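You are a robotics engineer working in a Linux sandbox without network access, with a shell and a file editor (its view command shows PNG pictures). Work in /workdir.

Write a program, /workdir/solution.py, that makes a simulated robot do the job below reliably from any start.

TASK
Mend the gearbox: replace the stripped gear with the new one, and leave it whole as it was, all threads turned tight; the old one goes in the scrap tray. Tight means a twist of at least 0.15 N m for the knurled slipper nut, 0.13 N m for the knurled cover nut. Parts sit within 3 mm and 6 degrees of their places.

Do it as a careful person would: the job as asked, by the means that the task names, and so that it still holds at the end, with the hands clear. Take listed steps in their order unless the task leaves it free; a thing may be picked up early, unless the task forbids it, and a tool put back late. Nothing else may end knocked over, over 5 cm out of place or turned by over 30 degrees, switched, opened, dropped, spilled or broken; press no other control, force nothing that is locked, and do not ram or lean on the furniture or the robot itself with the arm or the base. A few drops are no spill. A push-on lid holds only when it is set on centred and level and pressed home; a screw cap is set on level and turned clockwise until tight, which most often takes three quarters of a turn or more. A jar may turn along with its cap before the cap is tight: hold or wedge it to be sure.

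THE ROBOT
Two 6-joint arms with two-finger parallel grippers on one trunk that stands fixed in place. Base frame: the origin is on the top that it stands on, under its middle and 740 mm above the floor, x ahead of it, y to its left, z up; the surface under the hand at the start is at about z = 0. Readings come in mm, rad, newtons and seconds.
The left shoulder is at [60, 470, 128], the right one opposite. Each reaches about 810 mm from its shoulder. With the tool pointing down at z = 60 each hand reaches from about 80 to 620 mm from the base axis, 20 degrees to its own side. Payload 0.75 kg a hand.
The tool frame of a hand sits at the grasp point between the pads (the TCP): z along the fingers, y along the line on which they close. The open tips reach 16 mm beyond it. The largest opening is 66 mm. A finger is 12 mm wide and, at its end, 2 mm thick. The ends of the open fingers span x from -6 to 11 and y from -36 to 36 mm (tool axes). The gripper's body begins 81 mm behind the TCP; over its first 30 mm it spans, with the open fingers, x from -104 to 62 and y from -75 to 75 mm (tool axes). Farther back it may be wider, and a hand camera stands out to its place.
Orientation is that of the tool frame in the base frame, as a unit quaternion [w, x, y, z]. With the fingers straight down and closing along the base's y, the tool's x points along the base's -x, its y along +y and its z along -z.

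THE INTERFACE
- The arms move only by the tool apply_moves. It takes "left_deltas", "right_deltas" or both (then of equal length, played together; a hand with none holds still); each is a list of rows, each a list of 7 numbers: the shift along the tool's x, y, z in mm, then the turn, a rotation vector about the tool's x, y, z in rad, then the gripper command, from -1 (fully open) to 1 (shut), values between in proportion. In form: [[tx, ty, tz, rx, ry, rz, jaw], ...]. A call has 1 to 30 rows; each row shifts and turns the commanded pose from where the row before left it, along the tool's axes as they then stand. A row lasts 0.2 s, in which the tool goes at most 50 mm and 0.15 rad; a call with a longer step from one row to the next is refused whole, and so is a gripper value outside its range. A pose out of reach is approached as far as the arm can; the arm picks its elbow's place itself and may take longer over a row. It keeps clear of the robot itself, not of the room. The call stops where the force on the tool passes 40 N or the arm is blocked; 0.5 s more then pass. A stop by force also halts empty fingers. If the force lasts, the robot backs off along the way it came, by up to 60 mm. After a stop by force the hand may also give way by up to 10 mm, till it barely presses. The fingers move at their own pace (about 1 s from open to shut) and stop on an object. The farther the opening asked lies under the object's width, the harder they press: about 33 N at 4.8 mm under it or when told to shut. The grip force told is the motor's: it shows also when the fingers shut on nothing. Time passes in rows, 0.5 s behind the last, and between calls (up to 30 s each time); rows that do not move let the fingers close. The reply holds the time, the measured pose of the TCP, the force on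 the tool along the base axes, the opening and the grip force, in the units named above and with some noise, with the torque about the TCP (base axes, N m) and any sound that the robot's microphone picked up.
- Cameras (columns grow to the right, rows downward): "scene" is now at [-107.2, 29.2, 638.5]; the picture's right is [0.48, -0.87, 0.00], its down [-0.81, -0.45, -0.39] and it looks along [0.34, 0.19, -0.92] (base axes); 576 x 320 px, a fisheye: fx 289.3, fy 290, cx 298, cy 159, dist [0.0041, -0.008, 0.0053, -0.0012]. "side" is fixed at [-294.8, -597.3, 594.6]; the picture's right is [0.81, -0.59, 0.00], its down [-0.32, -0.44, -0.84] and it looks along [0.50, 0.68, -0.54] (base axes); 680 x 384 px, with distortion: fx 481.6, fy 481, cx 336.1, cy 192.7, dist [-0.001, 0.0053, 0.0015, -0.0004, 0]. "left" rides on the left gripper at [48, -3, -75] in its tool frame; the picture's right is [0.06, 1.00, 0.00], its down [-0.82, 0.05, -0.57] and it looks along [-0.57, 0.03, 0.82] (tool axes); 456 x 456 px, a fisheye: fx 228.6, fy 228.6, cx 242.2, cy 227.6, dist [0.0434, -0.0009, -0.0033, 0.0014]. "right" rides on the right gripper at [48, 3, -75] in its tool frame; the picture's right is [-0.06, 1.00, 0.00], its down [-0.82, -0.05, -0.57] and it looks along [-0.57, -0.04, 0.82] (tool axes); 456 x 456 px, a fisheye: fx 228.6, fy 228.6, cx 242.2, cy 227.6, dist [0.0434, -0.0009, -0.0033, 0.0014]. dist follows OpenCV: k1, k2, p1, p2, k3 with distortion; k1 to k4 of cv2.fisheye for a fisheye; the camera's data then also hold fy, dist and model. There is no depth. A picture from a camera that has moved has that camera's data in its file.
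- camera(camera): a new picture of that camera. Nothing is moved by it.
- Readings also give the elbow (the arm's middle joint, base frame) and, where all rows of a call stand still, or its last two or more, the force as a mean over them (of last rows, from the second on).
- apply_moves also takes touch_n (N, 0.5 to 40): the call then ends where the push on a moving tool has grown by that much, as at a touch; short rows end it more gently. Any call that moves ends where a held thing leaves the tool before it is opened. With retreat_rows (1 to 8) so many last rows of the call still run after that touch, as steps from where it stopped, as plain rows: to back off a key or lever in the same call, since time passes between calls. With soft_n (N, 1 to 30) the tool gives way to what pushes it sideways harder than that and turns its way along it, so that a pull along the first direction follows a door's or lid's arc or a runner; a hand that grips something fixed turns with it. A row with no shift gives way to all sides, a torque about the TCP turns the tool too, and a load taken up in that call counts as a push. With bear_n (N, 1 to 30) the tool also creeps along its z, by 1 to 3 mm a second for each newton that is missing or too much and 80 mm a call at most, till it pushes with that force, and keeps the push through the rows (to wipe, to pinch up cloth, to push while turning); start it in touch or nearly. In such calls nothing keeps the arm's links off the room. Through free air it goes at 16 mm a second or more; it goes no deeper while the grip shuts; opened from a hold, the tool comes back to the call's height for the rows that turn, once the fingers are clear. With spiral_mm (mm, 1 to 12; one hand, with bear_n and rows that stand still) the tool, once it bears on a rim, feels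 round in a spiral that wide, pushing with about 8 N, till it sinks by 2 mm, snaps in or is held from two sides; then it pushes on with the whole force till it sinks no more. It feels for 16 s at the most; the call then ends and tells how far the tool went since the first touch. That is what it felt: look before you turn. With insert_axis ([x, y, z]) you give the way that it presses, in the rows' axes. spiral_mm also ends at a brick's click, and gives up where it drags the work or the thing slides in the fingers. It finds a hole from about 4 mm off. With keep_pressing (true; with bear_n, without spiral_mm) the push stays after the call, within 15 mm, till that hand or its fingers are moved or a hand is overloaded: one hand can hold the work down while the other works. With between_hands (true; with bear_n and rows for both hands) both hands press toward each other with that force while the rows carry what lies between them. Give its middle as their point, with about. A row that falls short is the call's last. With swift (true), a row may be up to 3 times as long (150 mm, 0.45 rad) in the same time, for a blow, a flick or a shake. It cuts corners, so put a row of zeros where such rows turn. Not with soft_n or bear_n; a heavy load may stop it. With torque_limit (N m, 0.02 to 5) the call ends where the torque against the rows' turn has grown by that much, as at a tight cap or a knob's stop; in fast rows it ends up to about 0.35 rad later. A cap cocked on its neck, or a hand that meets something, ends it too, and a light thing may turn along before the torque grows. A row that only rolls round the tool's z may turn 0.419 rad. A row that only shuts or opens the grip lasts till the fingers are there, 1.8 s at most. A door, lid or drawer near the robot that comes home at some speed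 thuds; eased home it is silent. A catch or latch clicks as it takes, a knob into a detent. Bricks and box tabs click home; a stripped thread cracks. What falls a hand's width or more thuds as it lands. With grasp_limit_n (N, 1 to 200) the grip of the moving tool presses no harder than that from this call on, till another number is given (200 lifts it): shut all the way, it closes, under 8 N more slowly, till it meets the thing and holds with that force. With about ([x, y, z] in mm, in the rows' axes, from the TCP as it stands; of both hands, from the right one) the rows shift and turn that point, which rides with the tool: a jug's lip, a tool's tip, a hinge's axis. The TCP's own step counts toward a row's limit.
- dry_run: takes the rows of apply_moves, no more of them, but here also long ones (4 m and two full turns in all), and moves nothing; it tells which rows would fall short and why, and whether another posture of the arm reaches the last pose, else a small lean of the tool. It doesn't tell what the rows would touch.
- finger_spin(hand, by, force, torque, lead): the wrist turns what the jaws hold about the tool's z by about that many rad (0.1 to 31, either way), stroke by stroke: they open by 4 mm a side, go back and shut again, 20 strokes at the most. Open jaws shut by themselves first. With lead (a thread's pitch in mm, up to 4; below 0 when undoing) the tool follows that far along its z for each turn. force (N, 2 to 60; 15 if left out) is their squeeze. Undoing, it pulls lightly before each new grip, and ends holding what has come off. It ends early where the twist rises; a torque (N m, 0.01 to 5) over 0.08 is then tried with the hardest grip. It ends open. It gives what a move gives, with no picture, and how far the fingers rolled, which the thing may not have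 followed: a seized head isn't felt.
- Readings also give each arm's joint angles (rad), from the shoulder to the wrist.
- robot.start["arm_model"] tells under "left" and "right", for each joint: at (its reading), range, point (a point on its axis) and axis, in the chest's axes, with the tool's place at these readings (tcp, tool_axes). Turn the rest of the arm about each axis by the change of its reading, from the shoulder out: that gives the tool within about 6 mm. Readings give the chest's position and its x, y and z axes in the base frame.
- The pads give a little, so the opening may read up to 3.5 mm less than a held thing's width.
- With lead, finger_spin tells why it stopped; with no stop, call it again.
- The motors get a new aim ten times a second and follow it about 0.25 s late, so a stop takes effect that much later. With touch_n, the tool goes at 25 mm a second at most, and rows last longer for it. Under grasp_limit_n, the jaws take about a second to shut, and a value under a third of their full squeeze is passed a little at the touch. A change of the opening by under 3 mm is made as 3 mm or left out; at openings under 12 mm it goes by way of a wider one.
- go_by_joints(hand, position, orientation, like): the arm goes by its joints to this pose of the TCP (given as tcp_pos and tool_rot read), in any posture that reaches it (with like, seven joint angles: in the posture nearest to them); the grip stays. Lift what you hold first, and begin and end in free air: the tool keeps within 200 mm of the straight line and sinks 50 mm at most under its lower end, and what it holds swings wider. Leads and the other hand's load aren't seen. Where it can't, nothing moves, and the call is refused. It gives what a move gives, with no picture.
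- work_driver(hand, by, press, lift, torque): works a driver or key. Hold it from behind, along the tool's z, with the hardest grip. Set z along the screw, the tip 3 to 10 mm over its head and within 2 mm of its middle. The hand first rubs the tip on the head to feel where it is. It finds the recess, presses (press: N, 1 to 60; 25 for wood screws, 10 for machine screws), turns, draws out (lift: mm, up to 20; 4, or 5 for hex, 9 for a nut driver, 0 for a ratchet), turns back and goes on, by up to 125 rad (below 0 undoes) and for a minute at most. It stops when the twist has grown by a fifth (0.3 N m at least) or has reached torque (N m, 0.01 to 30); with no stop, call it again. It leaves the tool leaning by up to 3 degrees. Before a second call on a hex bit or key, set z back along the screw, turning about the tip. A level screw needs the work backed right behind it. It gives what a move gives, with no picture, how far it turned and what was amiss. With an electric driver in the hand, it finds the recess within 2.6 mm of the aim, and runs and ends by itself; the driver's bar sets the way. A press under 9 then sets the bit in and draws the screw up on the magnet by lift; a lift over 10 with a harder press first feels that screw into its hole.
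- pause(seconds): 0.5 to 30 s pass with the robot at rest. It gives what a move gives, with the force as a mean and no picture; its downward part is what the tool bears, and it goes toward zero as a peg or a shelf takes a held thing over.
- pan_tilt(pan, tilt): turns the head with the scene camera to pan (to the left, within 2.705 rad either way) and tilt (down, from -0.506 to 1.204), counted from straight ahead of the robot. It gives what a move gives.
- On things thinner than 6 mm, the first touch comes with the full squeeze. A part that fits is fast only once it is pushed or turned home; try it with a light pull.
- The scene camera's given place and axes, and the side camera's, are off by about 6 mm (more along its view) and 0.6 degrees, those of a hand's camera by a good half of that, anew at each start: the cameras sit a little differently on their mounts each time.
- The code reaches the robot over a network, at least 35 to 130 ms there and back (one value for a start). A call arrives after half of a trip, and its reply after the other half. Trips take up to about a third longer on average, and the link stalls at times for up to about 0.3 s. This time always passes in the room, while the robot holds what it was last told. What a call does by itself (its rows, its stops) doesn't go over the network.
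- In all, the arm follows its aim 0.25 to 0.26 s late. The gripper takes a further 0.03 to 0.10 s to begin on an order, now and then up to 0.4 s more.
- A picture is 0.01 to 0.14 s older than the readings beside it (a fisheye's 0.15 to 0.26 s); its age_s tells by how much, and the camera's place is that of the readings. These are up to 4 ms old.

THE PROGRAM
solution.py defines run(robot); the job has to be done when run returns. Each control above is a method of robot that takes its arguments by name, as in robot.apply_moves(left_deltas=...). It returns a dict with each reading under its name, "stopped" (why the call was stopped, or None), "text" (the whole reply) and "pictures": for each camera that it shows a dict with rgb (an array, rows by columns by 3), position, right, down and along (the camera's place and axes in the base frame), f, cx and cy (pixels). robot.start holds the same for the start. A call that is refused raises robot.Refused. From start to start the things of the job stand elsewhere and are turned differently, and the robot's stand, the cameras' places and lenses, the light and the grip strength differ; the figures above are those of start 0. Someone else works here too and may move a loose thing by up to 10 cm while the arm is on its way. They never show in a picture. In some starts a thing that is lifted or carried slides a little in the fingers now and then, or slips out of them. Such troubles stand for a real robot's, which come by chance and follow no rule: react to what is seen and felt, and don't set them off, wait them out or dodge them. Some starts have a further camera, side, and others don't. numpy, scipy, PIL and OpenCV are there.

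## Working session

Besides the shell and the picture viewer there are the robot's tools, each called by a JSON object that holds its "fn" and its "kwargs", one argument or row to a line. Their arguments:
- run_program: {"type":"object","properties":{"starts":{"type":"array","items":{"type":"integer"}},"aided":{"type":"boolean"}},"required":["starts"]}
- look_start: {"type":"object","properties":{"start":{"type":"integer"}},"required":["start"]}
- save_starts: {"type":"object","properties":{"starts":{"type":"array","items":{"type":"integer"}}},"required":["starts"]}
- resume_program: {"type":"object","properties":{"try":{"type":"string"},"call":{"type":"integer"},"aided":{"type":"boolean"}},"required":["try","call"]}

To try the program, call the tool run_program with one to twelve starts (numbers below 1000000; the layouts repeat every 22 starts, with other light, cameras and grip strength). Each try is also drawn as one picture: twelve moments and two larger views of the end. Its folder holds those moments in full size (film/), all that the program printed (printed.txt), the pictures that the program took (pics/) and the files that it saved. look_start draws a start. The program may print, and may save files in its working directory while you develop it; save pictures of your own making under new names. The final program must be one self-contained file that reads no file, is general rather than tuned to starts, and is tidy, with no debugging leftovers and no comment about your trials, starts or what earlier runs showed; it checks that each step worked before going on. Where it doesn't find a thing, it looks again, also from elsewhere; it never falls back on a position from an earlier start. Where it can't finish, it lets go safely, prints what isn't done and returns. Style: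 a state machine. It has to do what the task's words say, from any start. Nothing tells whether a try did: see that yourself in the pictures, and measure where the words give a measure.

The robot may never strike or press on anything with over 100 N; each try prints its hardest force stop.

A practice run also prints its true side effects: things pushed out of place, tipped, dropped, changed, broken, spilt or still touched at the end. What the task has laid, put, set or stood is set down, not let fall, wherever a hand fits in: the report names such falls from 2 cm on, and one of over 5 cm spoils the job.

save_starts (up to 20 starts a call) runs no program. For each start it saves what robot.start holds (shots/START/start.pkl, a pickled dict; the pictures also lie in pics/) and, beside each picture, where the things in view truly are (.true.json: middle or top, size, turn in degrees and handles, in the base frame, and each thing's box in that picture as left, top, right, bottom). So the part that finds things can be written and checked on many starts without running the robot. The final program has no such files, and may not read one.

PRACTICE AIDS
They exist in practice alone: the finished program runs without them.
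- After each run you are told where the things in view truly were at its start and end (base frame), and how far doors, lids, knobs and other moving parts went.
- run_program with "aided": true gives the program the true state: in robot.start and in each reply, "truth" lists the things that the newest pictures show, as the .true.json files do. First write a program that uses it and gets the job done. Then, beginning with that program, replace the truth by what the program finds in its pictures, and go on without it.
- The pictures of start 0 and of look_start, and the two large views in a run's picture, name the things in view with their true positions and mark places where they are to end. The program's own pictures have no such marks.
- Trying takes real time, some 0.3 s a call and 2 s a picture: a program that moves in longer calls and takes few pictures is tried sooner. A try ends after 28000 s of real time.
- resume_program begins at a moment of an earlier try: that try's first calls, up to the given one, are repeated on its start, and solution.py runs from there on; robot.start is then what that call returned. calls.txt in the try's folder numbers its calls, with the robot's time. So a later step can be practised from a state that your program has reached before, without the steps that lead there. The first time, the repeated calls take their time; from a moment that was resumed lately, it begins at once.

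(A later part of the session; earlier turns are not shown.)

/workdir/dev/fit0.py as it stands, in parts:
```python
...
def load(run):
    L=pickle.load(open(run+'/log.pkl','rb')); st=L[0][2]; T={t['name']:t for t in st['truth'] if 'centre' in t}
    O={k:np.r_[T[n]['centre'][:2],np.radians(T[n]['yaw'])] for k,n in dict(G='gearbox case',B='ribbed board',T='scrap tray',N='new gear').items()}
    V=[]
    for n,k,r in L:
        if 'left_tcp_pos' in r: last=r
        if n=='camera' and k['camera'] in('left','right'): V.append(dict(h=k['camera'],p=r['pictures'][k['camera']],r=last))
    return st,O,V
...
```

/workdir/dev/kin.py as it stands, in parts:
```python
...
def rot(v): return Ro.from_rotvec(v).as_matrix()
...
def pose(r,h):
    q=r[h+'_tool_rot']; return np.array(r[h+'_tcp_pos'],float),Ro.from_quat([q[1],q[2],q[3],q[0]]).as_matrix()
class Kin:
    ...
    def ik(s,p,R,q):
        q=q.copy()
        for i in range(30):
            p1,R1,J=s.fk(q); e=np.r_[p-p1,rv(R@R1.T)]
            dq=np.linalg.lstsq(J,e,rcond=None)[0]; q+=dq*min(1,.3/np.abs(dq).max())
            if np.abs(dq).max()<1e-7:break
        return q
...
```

```bash
cd /workdir; cat > dev/fr2.py <<'E'
import sys; sys.path.insert(0,'/workdir/dev')
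from kin import *; import pickle,glob
from PIL import Image,ImageDraw
np.set_printoptions(linewidth=200,suppress=True,precision=1)
for ri,run in enumerate(sorted(glob.glob('runs/006_*'))):
  L=pickle.load(open(run+'/log.pkl','rb')); st=L[0][2]
  for h in ('left','right'):
    K=Kin(st,h); pc,Rc=pose(st,h); A=[]
    for n,k,r in L:
        if n=='apply_moves' and h+'_deltas' in k:
            for w in k[h+'_deltas']: pc=pc+Rc@np.array(w[:3]); Rc=Rc@rot(w[3:6])
            q=K.q(r); qc=K.ik(pc,Rc,q)
            if len(k[h+'_deltas'])==3 and np.linalg.norm(k[h+'_deltas'][0][:3])<6: A.append(np.r_[(q-qc)*1000,q*1000])
    A=np.array(A[:48])
    if ri==0 and h=='left':
        for a in A: print(a[:6],a[6:]-A[0,6:])
    for b in (A[:24],A[24:]):
        up=b[[5,6,22,23],:6].mean(0); dn=b[[15,16],:6].mean(0)
        print(run[-7:],h,'d',(dn-up)/2*[1,1,-1,1,1,1],'mid',(dn+up)/2)
E
python3 dev/fr2.py
```

```text
[-0.   8.4 -9.9 -4.8 -1.3 -4.1] [0. 0. 0. 0. 0. 0.]
[ 0.7  4.1 -2.9 -4.1 -1.  -2.8] [ 4.7 -0.3  3.1  4.6  4.3  5.3]
[ 0.9 -0.9  2.  -2.4 -5.2 -1.7] [ 8.9 -1.3  4.  10.4  4.1 10.4]
[ 0.1 -4.9  5.8 -6.4 -5.2 -1.9] [12.1 -1.3  3.7 10.4  8.1 14.2]
[-1.9 -3.9  6.9 -4.1 -3.2 -3.4] [14.1  3.7  0.8 16.7 14.1 16.7]
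[ 2.6 -8.1  9.9 -8.2 -5.8 -1.2] [22.6  3.5 -0.1 16.6 15.5 22.8]
[-1.8 -8.9  8.9 -5.9 -1.4 -5. ] [22.3  6.7 -5.1 22.9 23.9 23.1]
[ 2.3 -3.8  4.  -1.8  2.6 -1. ] [22.3  7.8 -6.1 22.9 23.9 23.1]
[ 1.8 -0.  -0.5  2.7 -0.6 -1.2] [17.8  7.6 -6.6 23.5 16.7 18.9]
[ 1.8  4.1 -4.6 -0.2  3.5  1.1] [13.9  7.7 -6.7 16.6 16.8 17.2]
[ 6.1  6.2 -4.1 -3.7  0.1  4.9] [14.2  5.8 -2.2  9.1  9.4 17. ]
[ 2.6  5.  -2.7 -0.   0.6  1.8] [6.6 0.6 3.3 8.7 5.9 9.8]
[ 5.4  7.1 -4.9 -2.6  1.   5. ] [ 5.5 -1.3  5.   2.2  2.3  9. ]
[ 2.  11.4 -8.7  1.2  5.5  2.6] [-2.  -1.   5.2  2.   2.8  2.7]
[ 3.4  8.1 -5.6 -1.4  2.5  4. ] [-4.6 -8.3 12.4 -4.7 -4.2  0. ]
[ 3.   8.9 -7.4 -2.8  1.3  2.8] [ -9.  -11.5  14.5 -10.   -9.4  -5.1]
[ 3.5  7.6 -7.2  1.1  2.   2.9] [-12.5 -16.8  18.8 -10.1 -12.7  -9. ]
[-0.4  3.6 -2.9 -2.8 -1.9 -1. ] [-12.4 -16.8  19.1 -10.1 -12.6  -9. ]
[-0.9 -0.7  1.2 -6.7 -5.6 -1.2] [ -8.9 -17.1  19.2  -9.9 -12.3  -5.1]
[-3.7 -4.9  5.4 -4.  -1.4 -5.1] [ -7.7 -17.3  19.3  -3.3  -4.1  -5. ]
[ 1.7 -8.9  9.2 -8.  -5.4 -1.3] [  1.7 -17.3  19.1  -3.2  -4.1   2.8]
[-0.  -9.8 11.2 -5.6 -3.7 -3.5] [  4.  -14.2  17.2   3.2   1.6   4.6]
[  0.7 -10.9  13.9  -9.8  -7.8  -3.3] [  8.7 -11.3  15.9   2.9   1.5   8.8]
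[ 0.7 -6.8  9.  -7.4 -3.8  4.5] [12.7 -3.2  7.   9.4  9.5 20.6]
[ 0.2 -7.4  9.7 -6.6  0.5 -0.3] [ 125.7  313.9 -373.5   -1.8   65.1  129.2]
[-1.2 -9.5  9.9 -7.  -2.6 -2.8] [ 128.2  315.9 -377.3    1.8   66.   130.8]
[-0.3 -6.3  6.4 -6.2  0.2 -1.4] [ 133.2  323.  -384.8    6.6   72.8  136.2]
[ 0.7 -7.   5.8 -9.7 -0.3 -0.4] [ 138.2  326.4 -389.4    7.1   76.3  141.2]
[ -1.1  -6.5   5.4 -10.6   3.   -2.4] [ 140.4  330.8 -393.8   10.2   83.6  143.2]
[  1.5  -7.    5.5 -10.8   0.4   0.4] [ 146.9  334.3 -397.7   14.    85.   150. ]
[ 2.1 -5.5  4.7 -9.6  2.9 -0.8] [ 151.6  339.9 -402.5   19.2   91.5  152.8]
[ 4.7 -1.9  1.1 -5.3  7.3  2.7] [ 150.2  339.5 -402.1   19.5   91.9  152.2]
[ 8.6  2.6 -4.2 -4.   9.5  6.2] [ 150.1  340.  -403.4   16.8   90.1  151.7]
[ 6.6  5.9 -5.8 -3.   1.   4.7] [ 144.1  339.3 -401.    13.8   77.6  146.3]
[ 5.   9.9 -8.  -0.9  4.   5.1] [ 138.5  339.3 -399.2   11.9   76.6  142.6]
[  3.2  14.1 -11.1   2.9   7.6   2.4] [ 132.7  339.5 -398.3   11.7   76.2  135.9]
[ 6.8 17.  -9.5 -4.7  5.1  6.5] [ 132.3  338.4 -392.7    0.1   69.7  136.1]
[  7.5  17.3 -11.7  -3.2   5.5   8.2] [ 129.   334.7 -390.9   -2.4   66.1  133.8]
[ 6.7 14.8 -7.4 -1.9  3.4  7.4] [ 124.2  328.2 -382.6   -5.1   60.   128.9]
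[ 4.  15.8 -7.2 -0.1  1.6  4.5] [ 117.5  325.2 -378.4   -7.3   54.2  122. ]
[ 4.7 16.7 -8.  -6.2  1.7  5.1] [ 114.2  322.1 -375.2  -17.4   50.3  118.7]
[ 1.2 12.3 -3.6 -7.5 -2.2  1.2] [ 114.6  321.7 -374.8  -14.7   50.4  118.7]
[-2.1  7.9  0.2 -6.3  2.3 -2.8] [ 115.3  321.3 -375.    -9.5   58.9  118.8]
[  0.7   3.8   4.3 -10.8  -1.8  -0.6] [ 122.1  321.2 -374.9  -10.    58.8  125. ]
[ 1.9 -0.1  7.2 -9.8  0.5 -0.9] [ 127.4  321.3 -376.    -5.    65.   128.7]
[  3.1  -4.8   7.2 -10.9   2.2   0.1] [ 132.6  320.6 -380.    -2.1   70.8  133.7]
[  1.3  -7.5   7.7 -11.    0.1  -1.9] [ 134.8  321.9 -383.5    1.8   72.7  135.6]
[ 4.2 -7.9  4.4 -9.5  7.   1.5] [ 141.7  325.4 -390.8    7.3   83.6  143.1]
_start0 left d [1.3 8.5 8.9 3.5 3.2 2.1] mid [ 1.9 -0.2  1.6 -4.3 -1.5  0.8]
_start0 left d [ 1.  11.6  6.6  3.6 -0.5  2.5] mid [ 3.3  4.7 -1.  -6.7  2.1  2.3]
_start0 right d [ 0.4  8.4  5.1  3.7  4.1 -1.3] mid [ 2.3 -1.8  4.5 -4.2 -3.2  2. ]
_start0 right d [ 1.8 13.8  8.7  2.3  4.4  2.3] mid [ 3.1  6.9 -2.5 -5.7  3.   6.5]
_start1 left d [1.3 7.1 6.4 2.4 1.8 0.7] mid [ 1.9  0.6  1.7 -6.7 -1.4  5.6]
_start1 left d [ 3.5 12.   7.4  1.2  2.6  2.1] mid [ 4.   5.8  1.1 -8.   1.   5.7]
_start1 right d [2.  8.1 5.6 3.1 3.2 3.2] mid [-0.1 -4.   5.6  0.  -3.4  2.9]
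_start1 right d [ 2.5 12.   6.8  1.5  4.   3.4] mid [ 2.   3.7  0.1 -4.3  2.9  4.6]
start15 left d [2.  9.  7.7 2.7 3.7 2.2] mid [ 4.9 -3.7  4.6 -4.6 -3.   6.7]
start15 left d [ 0.6 12.3  7.2  4.2  2.1  3.5] mid [ 4.4  3.3  2.  -6.6 -0.7  7.5]
start15 right d [0.9 8.6 7.8 3.1 4.4 1.4] mid [ 2.7  0.9  2.4 -6.5 -1.6  4.6]
start15 right d [ 1.3 10.9  7.   3.9  4.4  2.6] mid [ 1.9  6.8 -0.6 -6.6  2.   5.6]
start22 left d [1.8 6.8 6.5 4.2 1.4 3.5] mid [ 2.9 -1.7  3.2 -3.6 -1.5  6.4]
start22 left d [ 1.4 12.6  9.   4.8  3.5  3.3] mid [ 2.9  4.2  0.3 -4.5  1.1  4.5]
start22 right d [2.  7.9 5.4 3.  2.8 0.4] mid [ 2.6 -0.7  3.5 -5.  -2.8  4.6]
start22 right d [ 3.4 12.5  7.9  2.7  4.2  4.2] mid [ 4.9  7.7 -2.1 -8.9  2.8  8.2]
start23 left d [ 0.6  8.6  6.6  2.9  2.5 -1.4] mid [ 2.9 -1.9  5.5 -7.6 -0.5  3.1]
start23 left d [ 2.7 10.8  6.2  3.3  2.6  0.5] mid [  5.9   6.7  -2.3 -12.2   5.8   4.7]
start23 right d [1.  8.7 4.8 4.2 1.7 1.3] mid [-0.8 -3.5  5.  -1.8 -2.1 -0.6]
start23 right d [ 3.4 11.9  7.4  1.5  4.5  3.7] mid [ 4.2  2.3  1.1 -6.3  0.2  5.1]
start25 left d [3.7 9.5 5.4 3.1 2.9 2.5] mid [ 4.7 -3.4  4.6 -3.8 -2.7  4.5]
start25 left d [ 2.3 13.2  6.1  4.7  2.9  1.3] mid [ 3.1  3.2  1.  -4.8 -0.   3.4]
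start25 right d [2.5 9.7 6.9 1.6 4.1 3.7] mid [ 2.6  3.1 -0.8 -4.6  0.3  3.3]
start25 right d [ 1.9 10.5  5.5  4.   3.4  2.7] mid [ 4.5  4.2 -0.8 -6.5  3.   7.8]
_start3 left d [ 1.1 10.   8.2  4.2  4.9  0.5] mid [-1.2 -2.9  5.5 -1.  -5.5  1.3]
_start3 left d [ 2.9 11.4  3.1  3.9  0.7  2.7] mid [ 2.2 -0.4  8.1 -4.9 -6.6  5.2]
_start3 right d [0.4 9.9 7.5 3.4 4.3 0.4] mid [ 0.1 -1.1  1.8 -1.2  1.5  2.2]
_start3 right d [ 2.9 11.5  3.9  4.1  0.4  3.9] mid [ 3.   5.   1.3 -4.5  0.   2.5]
start37 left d [ 1.3 11.4  8.4  2.7  3.2  1.7] mid [ 1.5 -3.5  4.4 -3.7 -3.   3.4]
start37 left d [ 2.3 13.6  8.5  4.7  2.7  2.6] mid [ 5.6  0.3  3.4 -5.2  1.2  8.9]
start37 right d [1.7 9.2 8.9 4.7 3.7 1.7] mid [ 1.3 -1.4  4.3 -3.4 -3.4  4.8]
start37 right d [ 1.8 11.7  7.5  3.9  3.5  2.7] mid [ 3.   4.1  1.3 -4.7  2.   7. ]
```

```bash
cd /workdir; ls; ls dev runs; cat solution.py; cat dev/kin.py dev/cam.py
```

```text
dev
pics
runs
shots
solution.py
start0
dev:
ba0.py
cam.py
em0.py
fit0.py
fr1.py
fr2.py
kin.py
ov1.py
sheet.py

runs:
003_start0
004_start0
004_start13
004_start18
005_start9
006_start0
006_start1
006_start15
006_start22
006_start23
006_start25
006_start3
006_start37
import numpy as np
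from scipy.spatial.transform import Rotation as Ro
IDX=[0,1,3,4,5,6]
def rot(v): return Ro.from_rotvec(v).as_matrix()
def rv(R): return Ro.from_matrix(R).as_rotvec()
def pose(r,h):
    q=r[h+'_tool_rot']; return np.array(r[h+'_tcp_pos'],float),Ro.from_quat([q[1],q[2],q[3],q[0]]).as_matrix()
class Kin:
    def __init__(s,st,h):
        m=st['arm_model'][h]; s.h=h
        s.at=np.array(m['at'])[IDX]; s.ax=np.array(m['axis'])[IDX]; s.ax/=np.linalg.norm(s.ax,axis=1)[:,None]
        s.pt=np.array(m['point'])[IDX]+[0,0,128]; s.tcp=np.array(m['tcp'])+[0,0,128]
        u,_,v=np.linalg.svd(np.array(m['tool_axes']).T); s.R=u@v
    def fk(s,q,full=False):
        R=np.eye(3);t=np.zeros(3);A=[];P=[]
        for a,p,d in zip(s.ax,s.pt,q-s.at):
            A.append(R@a);P.append(R@p+t)
            r=rot(a*d); t=t+R@(p-r@p); R=R@r
        p=R@s.tcp+t;A=np.array(A);P=np.array(P)
        J=np.vstack([np.cross(A,p-P).T,A.T])
        return (p,R@s.R,J,P,A) if full else (p,R@s.R,J)
    def ik(s,p,R,q):
        q=q.copy()
        for i in range(30):
            p1,R1,J=s.fk(q); e=np.r_[p-p1,rv(R@R1.T)]
            dq=np.linalg.lstsq(J,e,rcond=None)[0]; q+=dq*min(1,.3/np.abs(dq).max())
            if np.abs(dq).max()<1e-7:break
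        return q
    def q(s,r):
        q0=np.array(r[s.h+'_joint angles'])[IDX]; p,R=pose(r,s.h)
        p1,R1,J=s.fk(q0)
        W=np.r_[[1/.12]*3,[1/.001]*3]
        A=np.vstack([J*W[:,None],np.eye(6)/.0006]); b=np.r_[np.r_[p-p1,rv(R@R1.T)]*W,np.zeros(6)]
        return q0+np.linalg.lstsq(A,b,rcond=None)[0]
import pickle
LOG=[]
def down(yaw): return Ro.from_euler('z',yaw).as_matrix()@np.diag([-1.,1,-1])
def run(robot):
    st={'r':robot.start}; LOG.append(('start',{},robot.start))
    T={t['name']:t for t in robot.start['truth'] if 'centre' in t}
    H=('left','right'); S=dict(left=1,right=-1)
    cmd={h:list(pose(robot.start,h)) for h in H}; K={h:Kin(robot.start,h) for h in H}
    def call(n,**k):
        r=getattr(robot,n)(**k)
        if r.get('stopped') or 'out of reach' in r['text']: print(n,r['stopped'],r['text'])
        LOG.append((n,k,r))
        if 'left_tcp_pos' in r: st['r']=r
        return r
    def go(tg,jaw=-1,still=0,step=35):
        n=1
        for h,(p,R) in tg.items():
            n=int(max(n,np.ceil(np.linalg.norm(np.array(p)-cmd[h][0])/step),np.ceil(np.linalg.norm(rv(cmd[h][1].T@R))/0.14)))
        k={}
        for h,(p,R) in tg.items():
            p0,R0=cmd[h]; d=np.array(p)-p0; v=rv(R0.T@R); rows=[];Rc=R0
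            for i in range(n):
                rows.append(list(Rc.T@d/n)+list(v/n)+[jaw]); Rc=Rc@rot(v/n)
            rows+=[[0]*6+[jaw]]*still
            k[h+'_deltas']=[[float(x) for x in w] for w in rows]; cmd[h]=[np.array(p,float),R]
        return call('apply_moves',**k)
    G=np.array(T['gearbox case']['centre'])
    for pi,P in enumerate(([200,200,190],[330,330,60],[200,90,190])):
        if pi==1:
            go({h:([P[0]-100,P[1]*S[h],190],down(0)) for h in H}); go({h:([P[0]-100,P[1]*S[h],80],down(0)) for h in H})
            for j in (-1,-.33,.33,1):
                go(cmd,jaw=j); call('pause',seconds=.5)
                for h in H: call('camera',camera=h)
            go({h:([P[0]-100,P[1]*S[h],190],down(0)) for h in H})
            continue
        go({h:([P[0],P[1]*S[h],P[2]],down(0)) for h in H},still=2)
        q={h:K[h].ik(*cmd[h],K[h].q(st['r'])) for h in H}
        for s in [1]*7+[-1]*10+[1]*7:
            for h in H: q[h]=q[h]+s*.004*np.array([1,1,-1,1,1,1])
            go({h:K[h].fk(q[h])[:2] for h in H},still=2)
    y=np.radians(T['gearbox case']['yaw']); ex=np.array([np.cos(y),np.sin(y),0]); g=np.r_[G[:2],0]
    go({'right':([200,-250,200],down(0))})
    go({'left':(g-ex*105+[10,0,190],down(-1.4))},jaw=1)
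    go({'left':(g-ex*105+[10,0,55],down(-1.4))},jaw=1)
    for i in range(7):
        r=go({'left':(cmd['left'][0]+ex*8,down(-1.4))},jaw=1,still=3); print(cmd['left'][0].round(1),r['left_tcp_pos'],r['left_mean force'])
    call('camera',camera='left')
    go({'left':(g-ex*105+[10,0,55],down(-1.4))},jaw=1)
    go({'left':(g-ex*105+[10,0,190],down(-1.4))},jaw=1)
    r=call('camera',camera='left'); print([t for t in r['truth'] if t['name']=='gearbox case'])
    pickle.dump(LOG,open('log.pkl','wb'))
import numpy as np
from scipy.spatial.transform import Rotation as Ro
IDX=[0,1,3,4,5,6]
def rot(v): return Ro.from_rotvec(v).as_matrix()
def rv(R): return Ro.from_matrix(R).as_rotvec()
def pose(r,h):
    q=r[h+'_tool_rot']; return np.array(r[h+'_tcp_pos'],float),Ro.from_quat([q[1],q[2],q[3],q[0]]).as_matrix()
class Kin:
    def __init__(s,st,h):
        m=st['arm_model'][h]; s.h=h
        s.at=np.array(m['at'])[IDX]; s.ax=np.array(m['axis'])[IDX]; s.ax/=np.linalg.norm(s.ax,axis=1)[:,None]
        s.pt=np.array(m['point'])[IDX]+[0,0,128]; s.tcp=np.array(m['tcp'])+[0,0,128]
        u,_,v=np.linalg.svd(np.array(m['tool_axes']).T); s.R=u@v
    def fk(s,q,full=False):
        R=np.eye(3);t=np.zeros(3);A=[];P=[]
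        for a,p,d in zip(s.ax,s.pt,q-s.at):
            A.append(R@a);P.append(R@p+t)
            r=rot(a*d); t=t+R@(p-r@p); R=R@r
        p=R@s.tcp+t;A=np.array(A);P=np.array(P)
        J=np.vstack([np.cross(A,p-P).T,A.T])
        return (p,R@s.R,J,P,A) if full else (p,R@s.R,J)
    def ik(s,p,R,q):
        q=q.copy()
        for i in range(30):
            p1,R1,J=s.fk(q); e=np.r_[p-p1,rv(R@R1.T)]
            dq=np.linalg.lstsq(J,e,rcond=None)[0]; q+=dq*min(1,.3/np.abs(dq).max())
            if np.abs(dq).max()<1e-7:break
        return q
    def q(s,r):
        q0=np.array(r[s.h+'_joint angles'])[IDX]; p,R=pose(r,s.h)
        p1,R1,J=s.fk(q0)
        W=np.r_[[1/.12]*3,[1/.001]*3]
        A=np.vstack([J*W[:,None],np.eye(6)/.0006]); b=np.r_[np.r_[p-p1,rv(R@R1.T)]*W,np.zeros(6)]
        return q0+np.linalg.lstsq(A,b,rcond=None)[0]
import numpy as np, cv2, pickle, json
def camR(p): 
    R=np.array([p['right'],p['down'],p['along']],float).T
    u,_,v=np.linalg.svd(R); return u@v
def project(p,P):
    X=(np.asarray(P,float)-np.asarray(p['position']))@camR(p)
    return proj_cam(p,X)
def proj_cam(p,X):
    k=p['dist']
    if p['model']=='fisheye':
        r=np.hypot(X[...,0],X[...,1])+1e-12; th=np.arctan2(r,X[...,2])
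        td=th*(1+k[0]*th**2+k[1]*th**4+k[2]*th**6+k[3]*th**8)
        return np.stack([p['f']*td*X[...,0]/r+p['cx'],p['fy']*td*X[...,1]/r+p['cy']],-1)
    x=X[...,0]/X[...,2];y=X[...,1]/X[...,2];r2=x*x+y*y
    d=1+k[0]*r2+k[1]*r2*r2+k[4]*r2**3
    return np.stack([p['f']*(x*d+2*k[2]*x*y+k[3]*(r2+2*x*x))+p['cx'],p['fy']*(y*d+k[2]*(r2+2*y*y)+2*k[3]*x*y)+p['cy']],-1)
def rectify(p,o,u,v,W,H,s):
    a,b=np.meshgrid((np.arange(W)-W/2)*s,(np.arange(H)-H/2)*s)
    P=np.asarray(o,float)+a[...,None]*np.asarray(u,float)+b[...,None]*np.asarray(v,float)
    m=project(p,P).astype(np.float32)
    return cv2.remap(p['rgb'],m[...,0],m[...,1],cv2.INTER_CUBIC)
def save(fn,im): cv2.imwrite(fn,im[...,::-1])
```

```bash
cd /workdir; cat dev/fit0.py; cat dev/sheet.py; cat dev/em0.py
```

```text
import sys; sys.path.insert(0,'/workdir/dev')
from cam import *; from kin import *
from scipy.ndimage import map_coordinates, gaussian_filter1d, gaussian_filter
from scipy.optimize import least_squares
def rz(a): c,s=np.cos(a),np.sin(a); return np.array([[c,-s,0],[s,c,0],[0,0,1.]])
def chans(rgb):
    f=rgb.astype(np.float32); r,g,b=f[...,0],f[...,1],f[...,2]; y=(r+g+b)/3
    d=y+25
    return dict(dark=-np.log(y+12),light=np.log(y+12),blue=(b-r)/d,wood=(r-b)/d*1.3,red=(r-g)/d,green=(g-(r+b)/2)/d*1.5)
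def circle(cx,cy,r,n=36):
    a=(np.arange(n)+.5)*2*np.pi/n; N=np.c_[np.cos(a),np.sin(a)]; return N*r+[cx,cy],N
def rect(cx,cy,w,h,r=0,nx=16,ny=10):
    P=[];N=[]
    for s in (1,-1):
        t=(np.arange(nx)+.5)/nx-.5; P.append(np.c_[t*(w-2*r),np.full(nx,s*h/2)]); N.append(np.tile([0,s],(nx,1)))
        t=(np.arange(ny)+.5)/ny-.5; P.append(np.c_[np.full(ny,s*w/2),t*(h-2*r)]); N.append(np.tile([s,0],(ny,1)))
    return np.vstack(P)+[cx,cy],np.vstack(N).astype(float)
def egg(x0,r0,x1,r1):
    b=np.arccos((r0-r1)/(x1-x0)); a0=np.linspace(b,2*np.pi-b,26); a1=np.linspace(-b,b,10)
    N0=np.c_[np.cos(a0),np.sin(a0)];N1=np.c_[np.cos(a1),np.sin(a1)]
    P0=N0*r0+[x0,0];P1=N1*r1+[x1,0]; t=np.linspace(0,1,11)[1:-1,None]
    return np.vstack([P0,P1,P0[0]+(P1[-1]-P0[0])*t,P0[-1]+(P1[0]-P0[-1])*t]),np.vstack([N0,N1,np.tile(N0[0],(9,1)),np.tile(N0[-1],(9,1))])
D0=dict(p0=0.,b0=0.,t0=0.,pt=8.,bx0=2.5,br0=36.,bx1=59.,br1=17.5,bz0=62.,bz1=66.,cx0=2.5,cr0=33.5,cx1=59.,cr1=15.,cz=99.,kr=14.,kx=2.5,kz=138.,nr=9.7,nx=59.,nz=112.,sx=-42.,sy=0.,sr=6.,sz=80.,sri=3.5,
        bt=6.,r1=33.,r2=66.,rw=5.,rl=100.,tw=150.,th=110.,tz=28.,tw0=146.,th0=106.,gr=27.3,gz=14.,hx=-42.,hr=31.,hz=56.,pw=174.,ph=100.,bw=180.,bh=120.)
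def model(D):
    # name,obj,(P,N),z0,z1,channel,mode(sil/top/far/none),occludes
    return [('plate','G',rect(0,0,D['pw'],D['ph']),D['p0'],D['pt'],'dark','sil',0),
     ('blue','G',egg(D['bx0'],D['br0'],D['bx1'],D['br1']),D['bz0'],D['bz1'],'blue','sil',1),
     ('cover','G',egg(D['cx0'],D['cr0'],D['cx1'],D['cr1']),66,D['cz'],'light','top',1),
     ('knob','G',circle(D['kx'],0,D['kr']),99,D['kz'],'light','top',1),
     ('nut','G',circle(D['nx'],0,D['nr'],24),99,D['nz'],'blue','sil',1),
     ('stub','G',circle(D['sx'],D['sy'],D['sr'],16),56,D['sz'],'light','top',1),
     ('stubi','G',circle(D['sx'],D['sy'],D['sri'],12),56,D['sz'],'dark','top',0),
     ('house','G',circle(D['hx'],0,D['hr']+2),8,D['hz'],'dark','none',1),
     ('house2','G',egg(0,24,45,22),8,60,'dark','none',1),
     ('board','B',rect(0,0,D['bw'],D['bh']),D['b0'],D['bt'],'wood','sil',0),
     ('gear','N',circle(0,0,D['gr']),6,D['gz'],'blue','far',1),
     ('tray','T',rect(0,0,D['tw'],D['th'],14),27,D['tz'],'red','far',1),
     ('tray0','T',rect(0,0,D['tw0'],D['th0'],14),D['t0'],1,'red','near',0)]
def world(m,O):
    out=[]
    for name,o,(P,N),z0,z1,ch,mode,occ in m:
        x,y,a=O[o]; R=rz(a)[:2,:2]; out.append((name,P@R.T+[x,y],N@R.T,z0,z1,ch,mode,occ))
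    return out
def hidden(C,X,P,N,z0,z1,margin=1.5):
    A=np.vstack([np.c_[N,np.zeros(len(N))],[[0,0,1],[0,0,-1]]]); b=np.r_[(P*N).sum(1)+margin,z1+margin*.3,-z0]
    return hid(C,X,A,b)
def hid(C,X,A,b):
    num=b-A@C; den=(X-C)@A.T
    with np.errstate(all='ignore'): t=num/den
    lo=np.where(den<0,t,0).max(1); hi=np.where(den>0,t,1).min(1)
    return np.maximum(lo,0)<np.minimum(hi,.985)
def fingermask(p):
    g=p['rgb'].astype(np.float32).mean(2); m=(gaussian_filter(g,1)<45).astype(np.uint8)
    fm=np.zeros_like(m)
    cv2.fillPoly(fm,[np.array([[0,215],[90,205],[165,170],[180,195],[130,390],[340,390],[295,200],[305,170],[370,205],[456,215],[456,456],[0,456]])],1)
    yy,xx=np.mgrid[:456,:456]; fm[np.hypot(xx-p['cx'],yy-p['cy'])>262]=1
    return fm
def samples(p,C,R,W,fm):
    S=[]
    for i,(name,P,N,z0,z1,ch,mode,occ) in enumerate(W):
        if mode=='none': continue
        near=((C[:2]-P)*N).sum(1)>0
        top={'sil':~near,'top':near|True,'far':~near,'near':near&False}[mode]
        ok={'far':~near,'near':near}.get(mode,near|True).copy()
        X=np.c_[P,np.where(top,z1,z0)]
        for j,w in enumerate(W):
            if j!=i and w[7] and not (name,w[0]) in (('blue','cover'),('stubi','stub'),('cover','blue'),('tray0','tray'),('nut','cover'),('blue','house2'),('blue','house'),('stub','house')): ok&=~hidden(C,X,*w[1:5])
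            elif (name,w[0])==('blue','cover'): ok&=~hidden(C,X,*w[1:5],margin=.5)
        u=proj_cam(p,(X-C)@R); t=proj_cam(p,(X+np.c_[-N[:,1],N[:,0],0*N[:,0]]*.3-C)@R)-u
        o=proj_cam(p,(X+np.c_[N,0*N[:,0]]*.3-C)@R)-u
        t/=np.linalg.norm(t,axis=1)[:,None]; n=np.c_[t[:,1],-t[:,0]]; n*=np.sign((n*o).sum(1))[:,None]
        ok&=(u>6).all(1)&(u<449).all(1); ui=np.clip(np.round(u).astype(int),0,455); ok&=fm[ui[:,1],ui[:,0]]==0
        k=np.where(ok)[0]
        if len(k): S.append(dict(i=i,k=k,top=top[k],X=X[k],u=u[k],n=n[k],ch=ch,name=name))
    return S
def profile(img,u,n,rad,step=.5):
    s=np.arange(-rad-2,rad+2.01,step); t=np.c_[-n[:,1],n[:,0]]
    q=u[:,None,None]+n[:,None,None]*s[None,:,None,None]+t[:,None,None]*np.array([-1.2,0,1.2])[None,None,:,None]
    v=map_coordinates(img,[q[...,1],q[...,0]],order=1,mode='nearest').mean(2)
    g=-gaussian_filter1d(v,1.6,axis=1,order=1,mode='nearest')/step
    return s,g
def measure(ch,S,rad):
    for d in S:
        s,g=profile(ch[d['ch']],d['u'],d['n'],rad)
        w=np.where(abs(s)<=rad,np.exp(-.5*(s/(rad*.9))**2),0)
        pk=(g>=np.roll(g,1,1))&(g>=np.roll(g,-1,1))
        j=np.clip(np.argmax(np.minimum(g,.25)*w*pk,1),1,len(s)-2); a=np.arange(len(j))
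        den=g[a,j-1]-2*g[a,j]+g[a,j+1]; off=np.clip(.5*(g[a,j-1]-g[a,j+1])/np.minimum(den,-1e-9),-1,1)
        d['m']=d['u']+d['n']*(s[j]+off*.5)[:,None]; d['w']=np.clip((g[a,j]-.012)/.04,0,1)*pk[a,j]*(abs(s[j])<=rad)
def coarse(p,ch,C,R,W,fm):
    S=samples(p,C,R,W,fm); G={}
    for c in {d['ch'] for d in S}:
        G[c]=[gaussian_filter(ch[c],2,order=o)*(1-fm) for o in ((0,1),(1,0))]
    g=np.radians(np.arange(-7,7.1,.7)); best=(-1,None)
    V=np.array([(a,b,c) for a in g for b in g for c in np.radians([-3,-1.5,0,1.5,3])]); Rs=Ro.from_rotvec(V).as_matrix()
    sc=np.zeros(len(V))
    for d in S:
        u=proj_cam(p,np.einsum('nk,mkj->mnj',(d['X']-C)@R,Rs)); ui=np.clip(np.round(u).astype(int),0,455)
        r=-(G[d['ch']][0][ui[...,1],ui[...,0]]*d['n'][:,0]+G[d['ch']][1][ui[...,1],ui[...,0]]*d['n'][:,1])
        sc+=np.clip(r,0,.06).sum(1)
    return R@Rs[np.argmax(sc)]
def refine(p,ch,C,R,W,fm,rads=(7,5,3,2,2)):
    C0=C.copy()
    for rad in rads:
        S=samples(p,C,R,W,fm); measure(ch,S,rad)
        X,m,n,w=[np.concatenate([d[k] for d in S]) for k in ('X','m','n','w')]
        f=lambda x:np.r_[((proj_cam(p,(X-C-x[:3])@(R@rot(x[3:]/200)))-m)*n).sum(1)*w,(C+x[:3]-C0)/30]
        o=least_squares(f,np.zeros(6),loss='cauchy',f_scale=rad*.25); C=C+o.x[:3]; R=R@rot(o.x[3:]/200)
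    return C,R,S,(np.abs(o.fun[:-3])<.7)&(w>.3)
def draw(p,C,R,W,fm,sc=2):
    im=cv2.resize(p['rgb'],None,fx=sc,fy=sc,interpolation=cv2.INTER_CUBIC)
    for d in samples(p,C,R,W,fm):
        for u in d['u']: cv2.circle(im,tuple(((u+.5)*sc*16-8).astype(int)),18,(0,255,0),-1,cv2.LINE_AA,4)
    return im
def load(run):
    L=pickle.load(open(run+'/log.pkl','rb')); st=L[0][2]; T={t['name']:t for t in st['truth'] if 'centre' in t}
    O={k:np.r_[T[n]['centre'][:2],np.radians(T[n]['yaw'])] for k,n in dict(G='gearbox case',B='ribbed board',T='scrap tray',N='new gear').items()}
    V=[]
    for n,k,r in L:
        if 'left_tcp_pos' in r: last=r
        if n=='camera' and k['camera'] in('left','right'): V.append(dict(h=k['camera'],p=r['pictures'][k['camera']],r=last))
    return st,O,V
if __name__=='__main__':
    for s in (0,18,13):
        st,O,V=load(f'runs/004_start{s}'); W=world(model(D0),O); ims=[]
        for v in V:
            p=v['p']; ch=chans(p['rgb']); fm=fingermask(p); C=np.array(p['position']); R0=camR(p)
            R=coarse(p,ch,C,R0,W,fm); C1,R,S,inl=refine(p,ch,C,R,W,fm)
            v.update(C=C1,R=R); print(s,v['h'],np.round(v['r'][v['h']+'_tcp_pos']),np.round(C1-C,1),np.round(np.degrees(rv(R@R0.T)),1),inl.sum(),len(inl))
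            ims.append(draw(p,C1,R,W,fm)[:520])
        pickle.dump((st,O,V),open(f'/tmp/v{s}.pkl','wb'))
        save(f'/tmp/f{s}.png',np.vstack([np.hstack([ims[i],ims[j]]) for i,j in [(1,10),(14,24),(33,38)]]))
import sys,glob
from PIL import Image, ImageDraw
def sheet(files,out,cols=4,scale=1,crop=None):
    ims=[Image.open(f).convert('RGB') for f in files]
    if crop: ims=[i.crop(crop) for i in ims]
    ims=[i.resize((int(i.width*scale),int(i.height*scale)),Image.LANCZOS) for i in ims]
    w=max(i.width for i in ims);h=max(i.height for i in ims)
    W=Image.new('RGB',(w*min(cols,len(ims)),h*((len(ims)+cols-1)//cols)))
    for k,(i,f) in enumerate(zip(ims,files)):
        W.paste(i,((k%cols)*w,(k//cols)*h)); ImageDraw.Draw(W).text(((k%cols)*w+3,(k//cols)*h+3),f.split('/')[-1][:-4],fill=(255,255,0))
    W.save(out)
if __name__=='__main__':
    import argparse
    a=argparse.ArgumentParser();a.add_argument('f',nargs='+');a.add_argument('-c',type=int,default=4);a.add_argument('-s',type=float,default=1);a.add_argument('-k',default=None);a.add_argument('-o',default='/tmp/s.png')
    a=a.parse_args(); sheet(a.f,a.o,a.c,a.s,tuple(map(int,a.k.split(','))) if a.k else None)
from fit0 import *
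np.set_printoptions(linewidth=200,suppress=True,precision=2)
D,runs=pickle.load(open('/tmp/ba0.pkl','rb'))
def grav(K,q):
    p,R,J,P,A=K.fk(q,True)
    pts=[(P[1]+P[2])/2,P[2]*.7+P[4]*.3,P[2]*.25+P[4]*.75,P[4]+R[:,2]*40,P[4]+R[:,2]*100]; ms=[.79,.32,.41,.12,.6]
    first=[1,2,3,4,5]
    t=np.zeros(6)
    for j in range(6):
        for x,m,f in zip(pts,ms,first):
            if f>=j: t[j]+=A[j]@np.cross((x-P[j])/1000,[0,0,-9.81*m])
    return t
for st,O,V in runs:
  for h in ('left','right'):
    K=Kin(st,h); vs=[v for v in V if v['h']==h]
    for v in vs:
        v['q']=K.q(v['r']); v['g']=grav(K,v['q']); p,R=pose(v['r'],h); v['tc']=R.T@(v['p']['position']-p); v['Rc']=R.T@camR(v['p'])
        v['L']=np.linalg.cholesky(np.linalg.inv(np.linalg.inv(v['H']/9+np.eye(6)*1e-4)+np.diag([.2**2]*3+[.1**2]*3))).T
    tc=np.mean([v['tc'] for v in vs],0); Rc=Ro.from_matrix([v['Rc'] for v in vs]).mean().as_matrix()
    def errs(x,m):
        E=[]
        for v in vs:
            q=v['q']+x[:6]*.01*m[0]+x[6:12]*v['g']*.003*m[1]
            p,R,J=K.fk(q); 
            p=p+x[18:21]*m[2]+R@x[21:24]*m[3]; R=rot(x[24:27]*.01*m[4])@R@rot(x[27:30]*.01*m[5])
            C=p+R@(tc+x[12:15]); Rr=R@Rc@rot(x[15:18]*.01)
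            E.append(np.r_[C-v['C'],rv(v['R'].T@Rr)*100])
        return np.array(E)
    print('==',h,tc,rv(Rc))
    for name,m in (('offs',[1,0,0,0,0,0]),('offs+g',[1,1,0,0,0,0]),('offs+g+base',[1,1,1,0,0,0]),('worldrot',[0,0,1,0,1,0]),('toolrot',[0,0,1,0,0,1]),('both',[0,0,1,0,1,1]),('all',[1,1,1,1,1,1])):
        sig=np.r_[[5]*6,[5]*6,[2.5]*3,[.5]*3,[5]*6,[5]*6]
        f=lambda x:np.r_[np.concatenate([v['L']@e for v,e in zip(vs,errs(x,m))]),x/sig]
        o=least_squares(f,np.zeros(30),loss='soft_l1',max_nfev=12); E=errs(o.x,m)
        print(f'{name:12s} cost {o.cost:6.1f} med',np.median(abs(E),0),'q',o.x[:6]*.573,'g',o.x[6:12],'cam',o.x[12:15],o.x[15:18]*.573,'b',o.x[18:21],o.x[24:30]*.573)
```

```bash
cd /workdir; ls runs/003_start0/pics runs/006_start0/pics start0/pics; python dev/sheet.py runs/003_start0/pics/*.png -c 3 -s 1
```

```text
runs/003_start0/pics:
000_left.json
000_left.png
000_right.json
000_right.png
000_scene.json
000_scene.png
000_side.json
000_side.png
002_right.json
002_right.png
006_left.json
006_left.png
008_left.json
008_left.png
010_right.json
010_right.png
016_right.json
016_right.png
018_right.json
018_right.png
021_right.json
021_right.png
023_right.json
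023_right.png
027_right.json
027_right.png
030_right.json
030_right.png
033_right.json
033_right.png
035_right.json
035_right.png
037_scene.json
037_scene.png

runs/006_start0/pics:
000_left.json
000_left.png
000_right.json
000_right.png
000_scene.json
000_scene.png
000_side.json
000_side.png
036_left.json
036_left.png
037_right.json
037_right.png
040_left.json
040_left.png
041_right.json
041_right.png
044_left.json
044_left.png
045_right.json
045_right.png
049_left.json
049_left.png
050_right.json
050_right.png
095_left.json
095_left.png
099_left.json
099_left.png

start0/pics:
000_left.json
000_left.png
000_right.json
000_right.png
000_scene.json
000_scene.png
000_side.json
000_side.png
```

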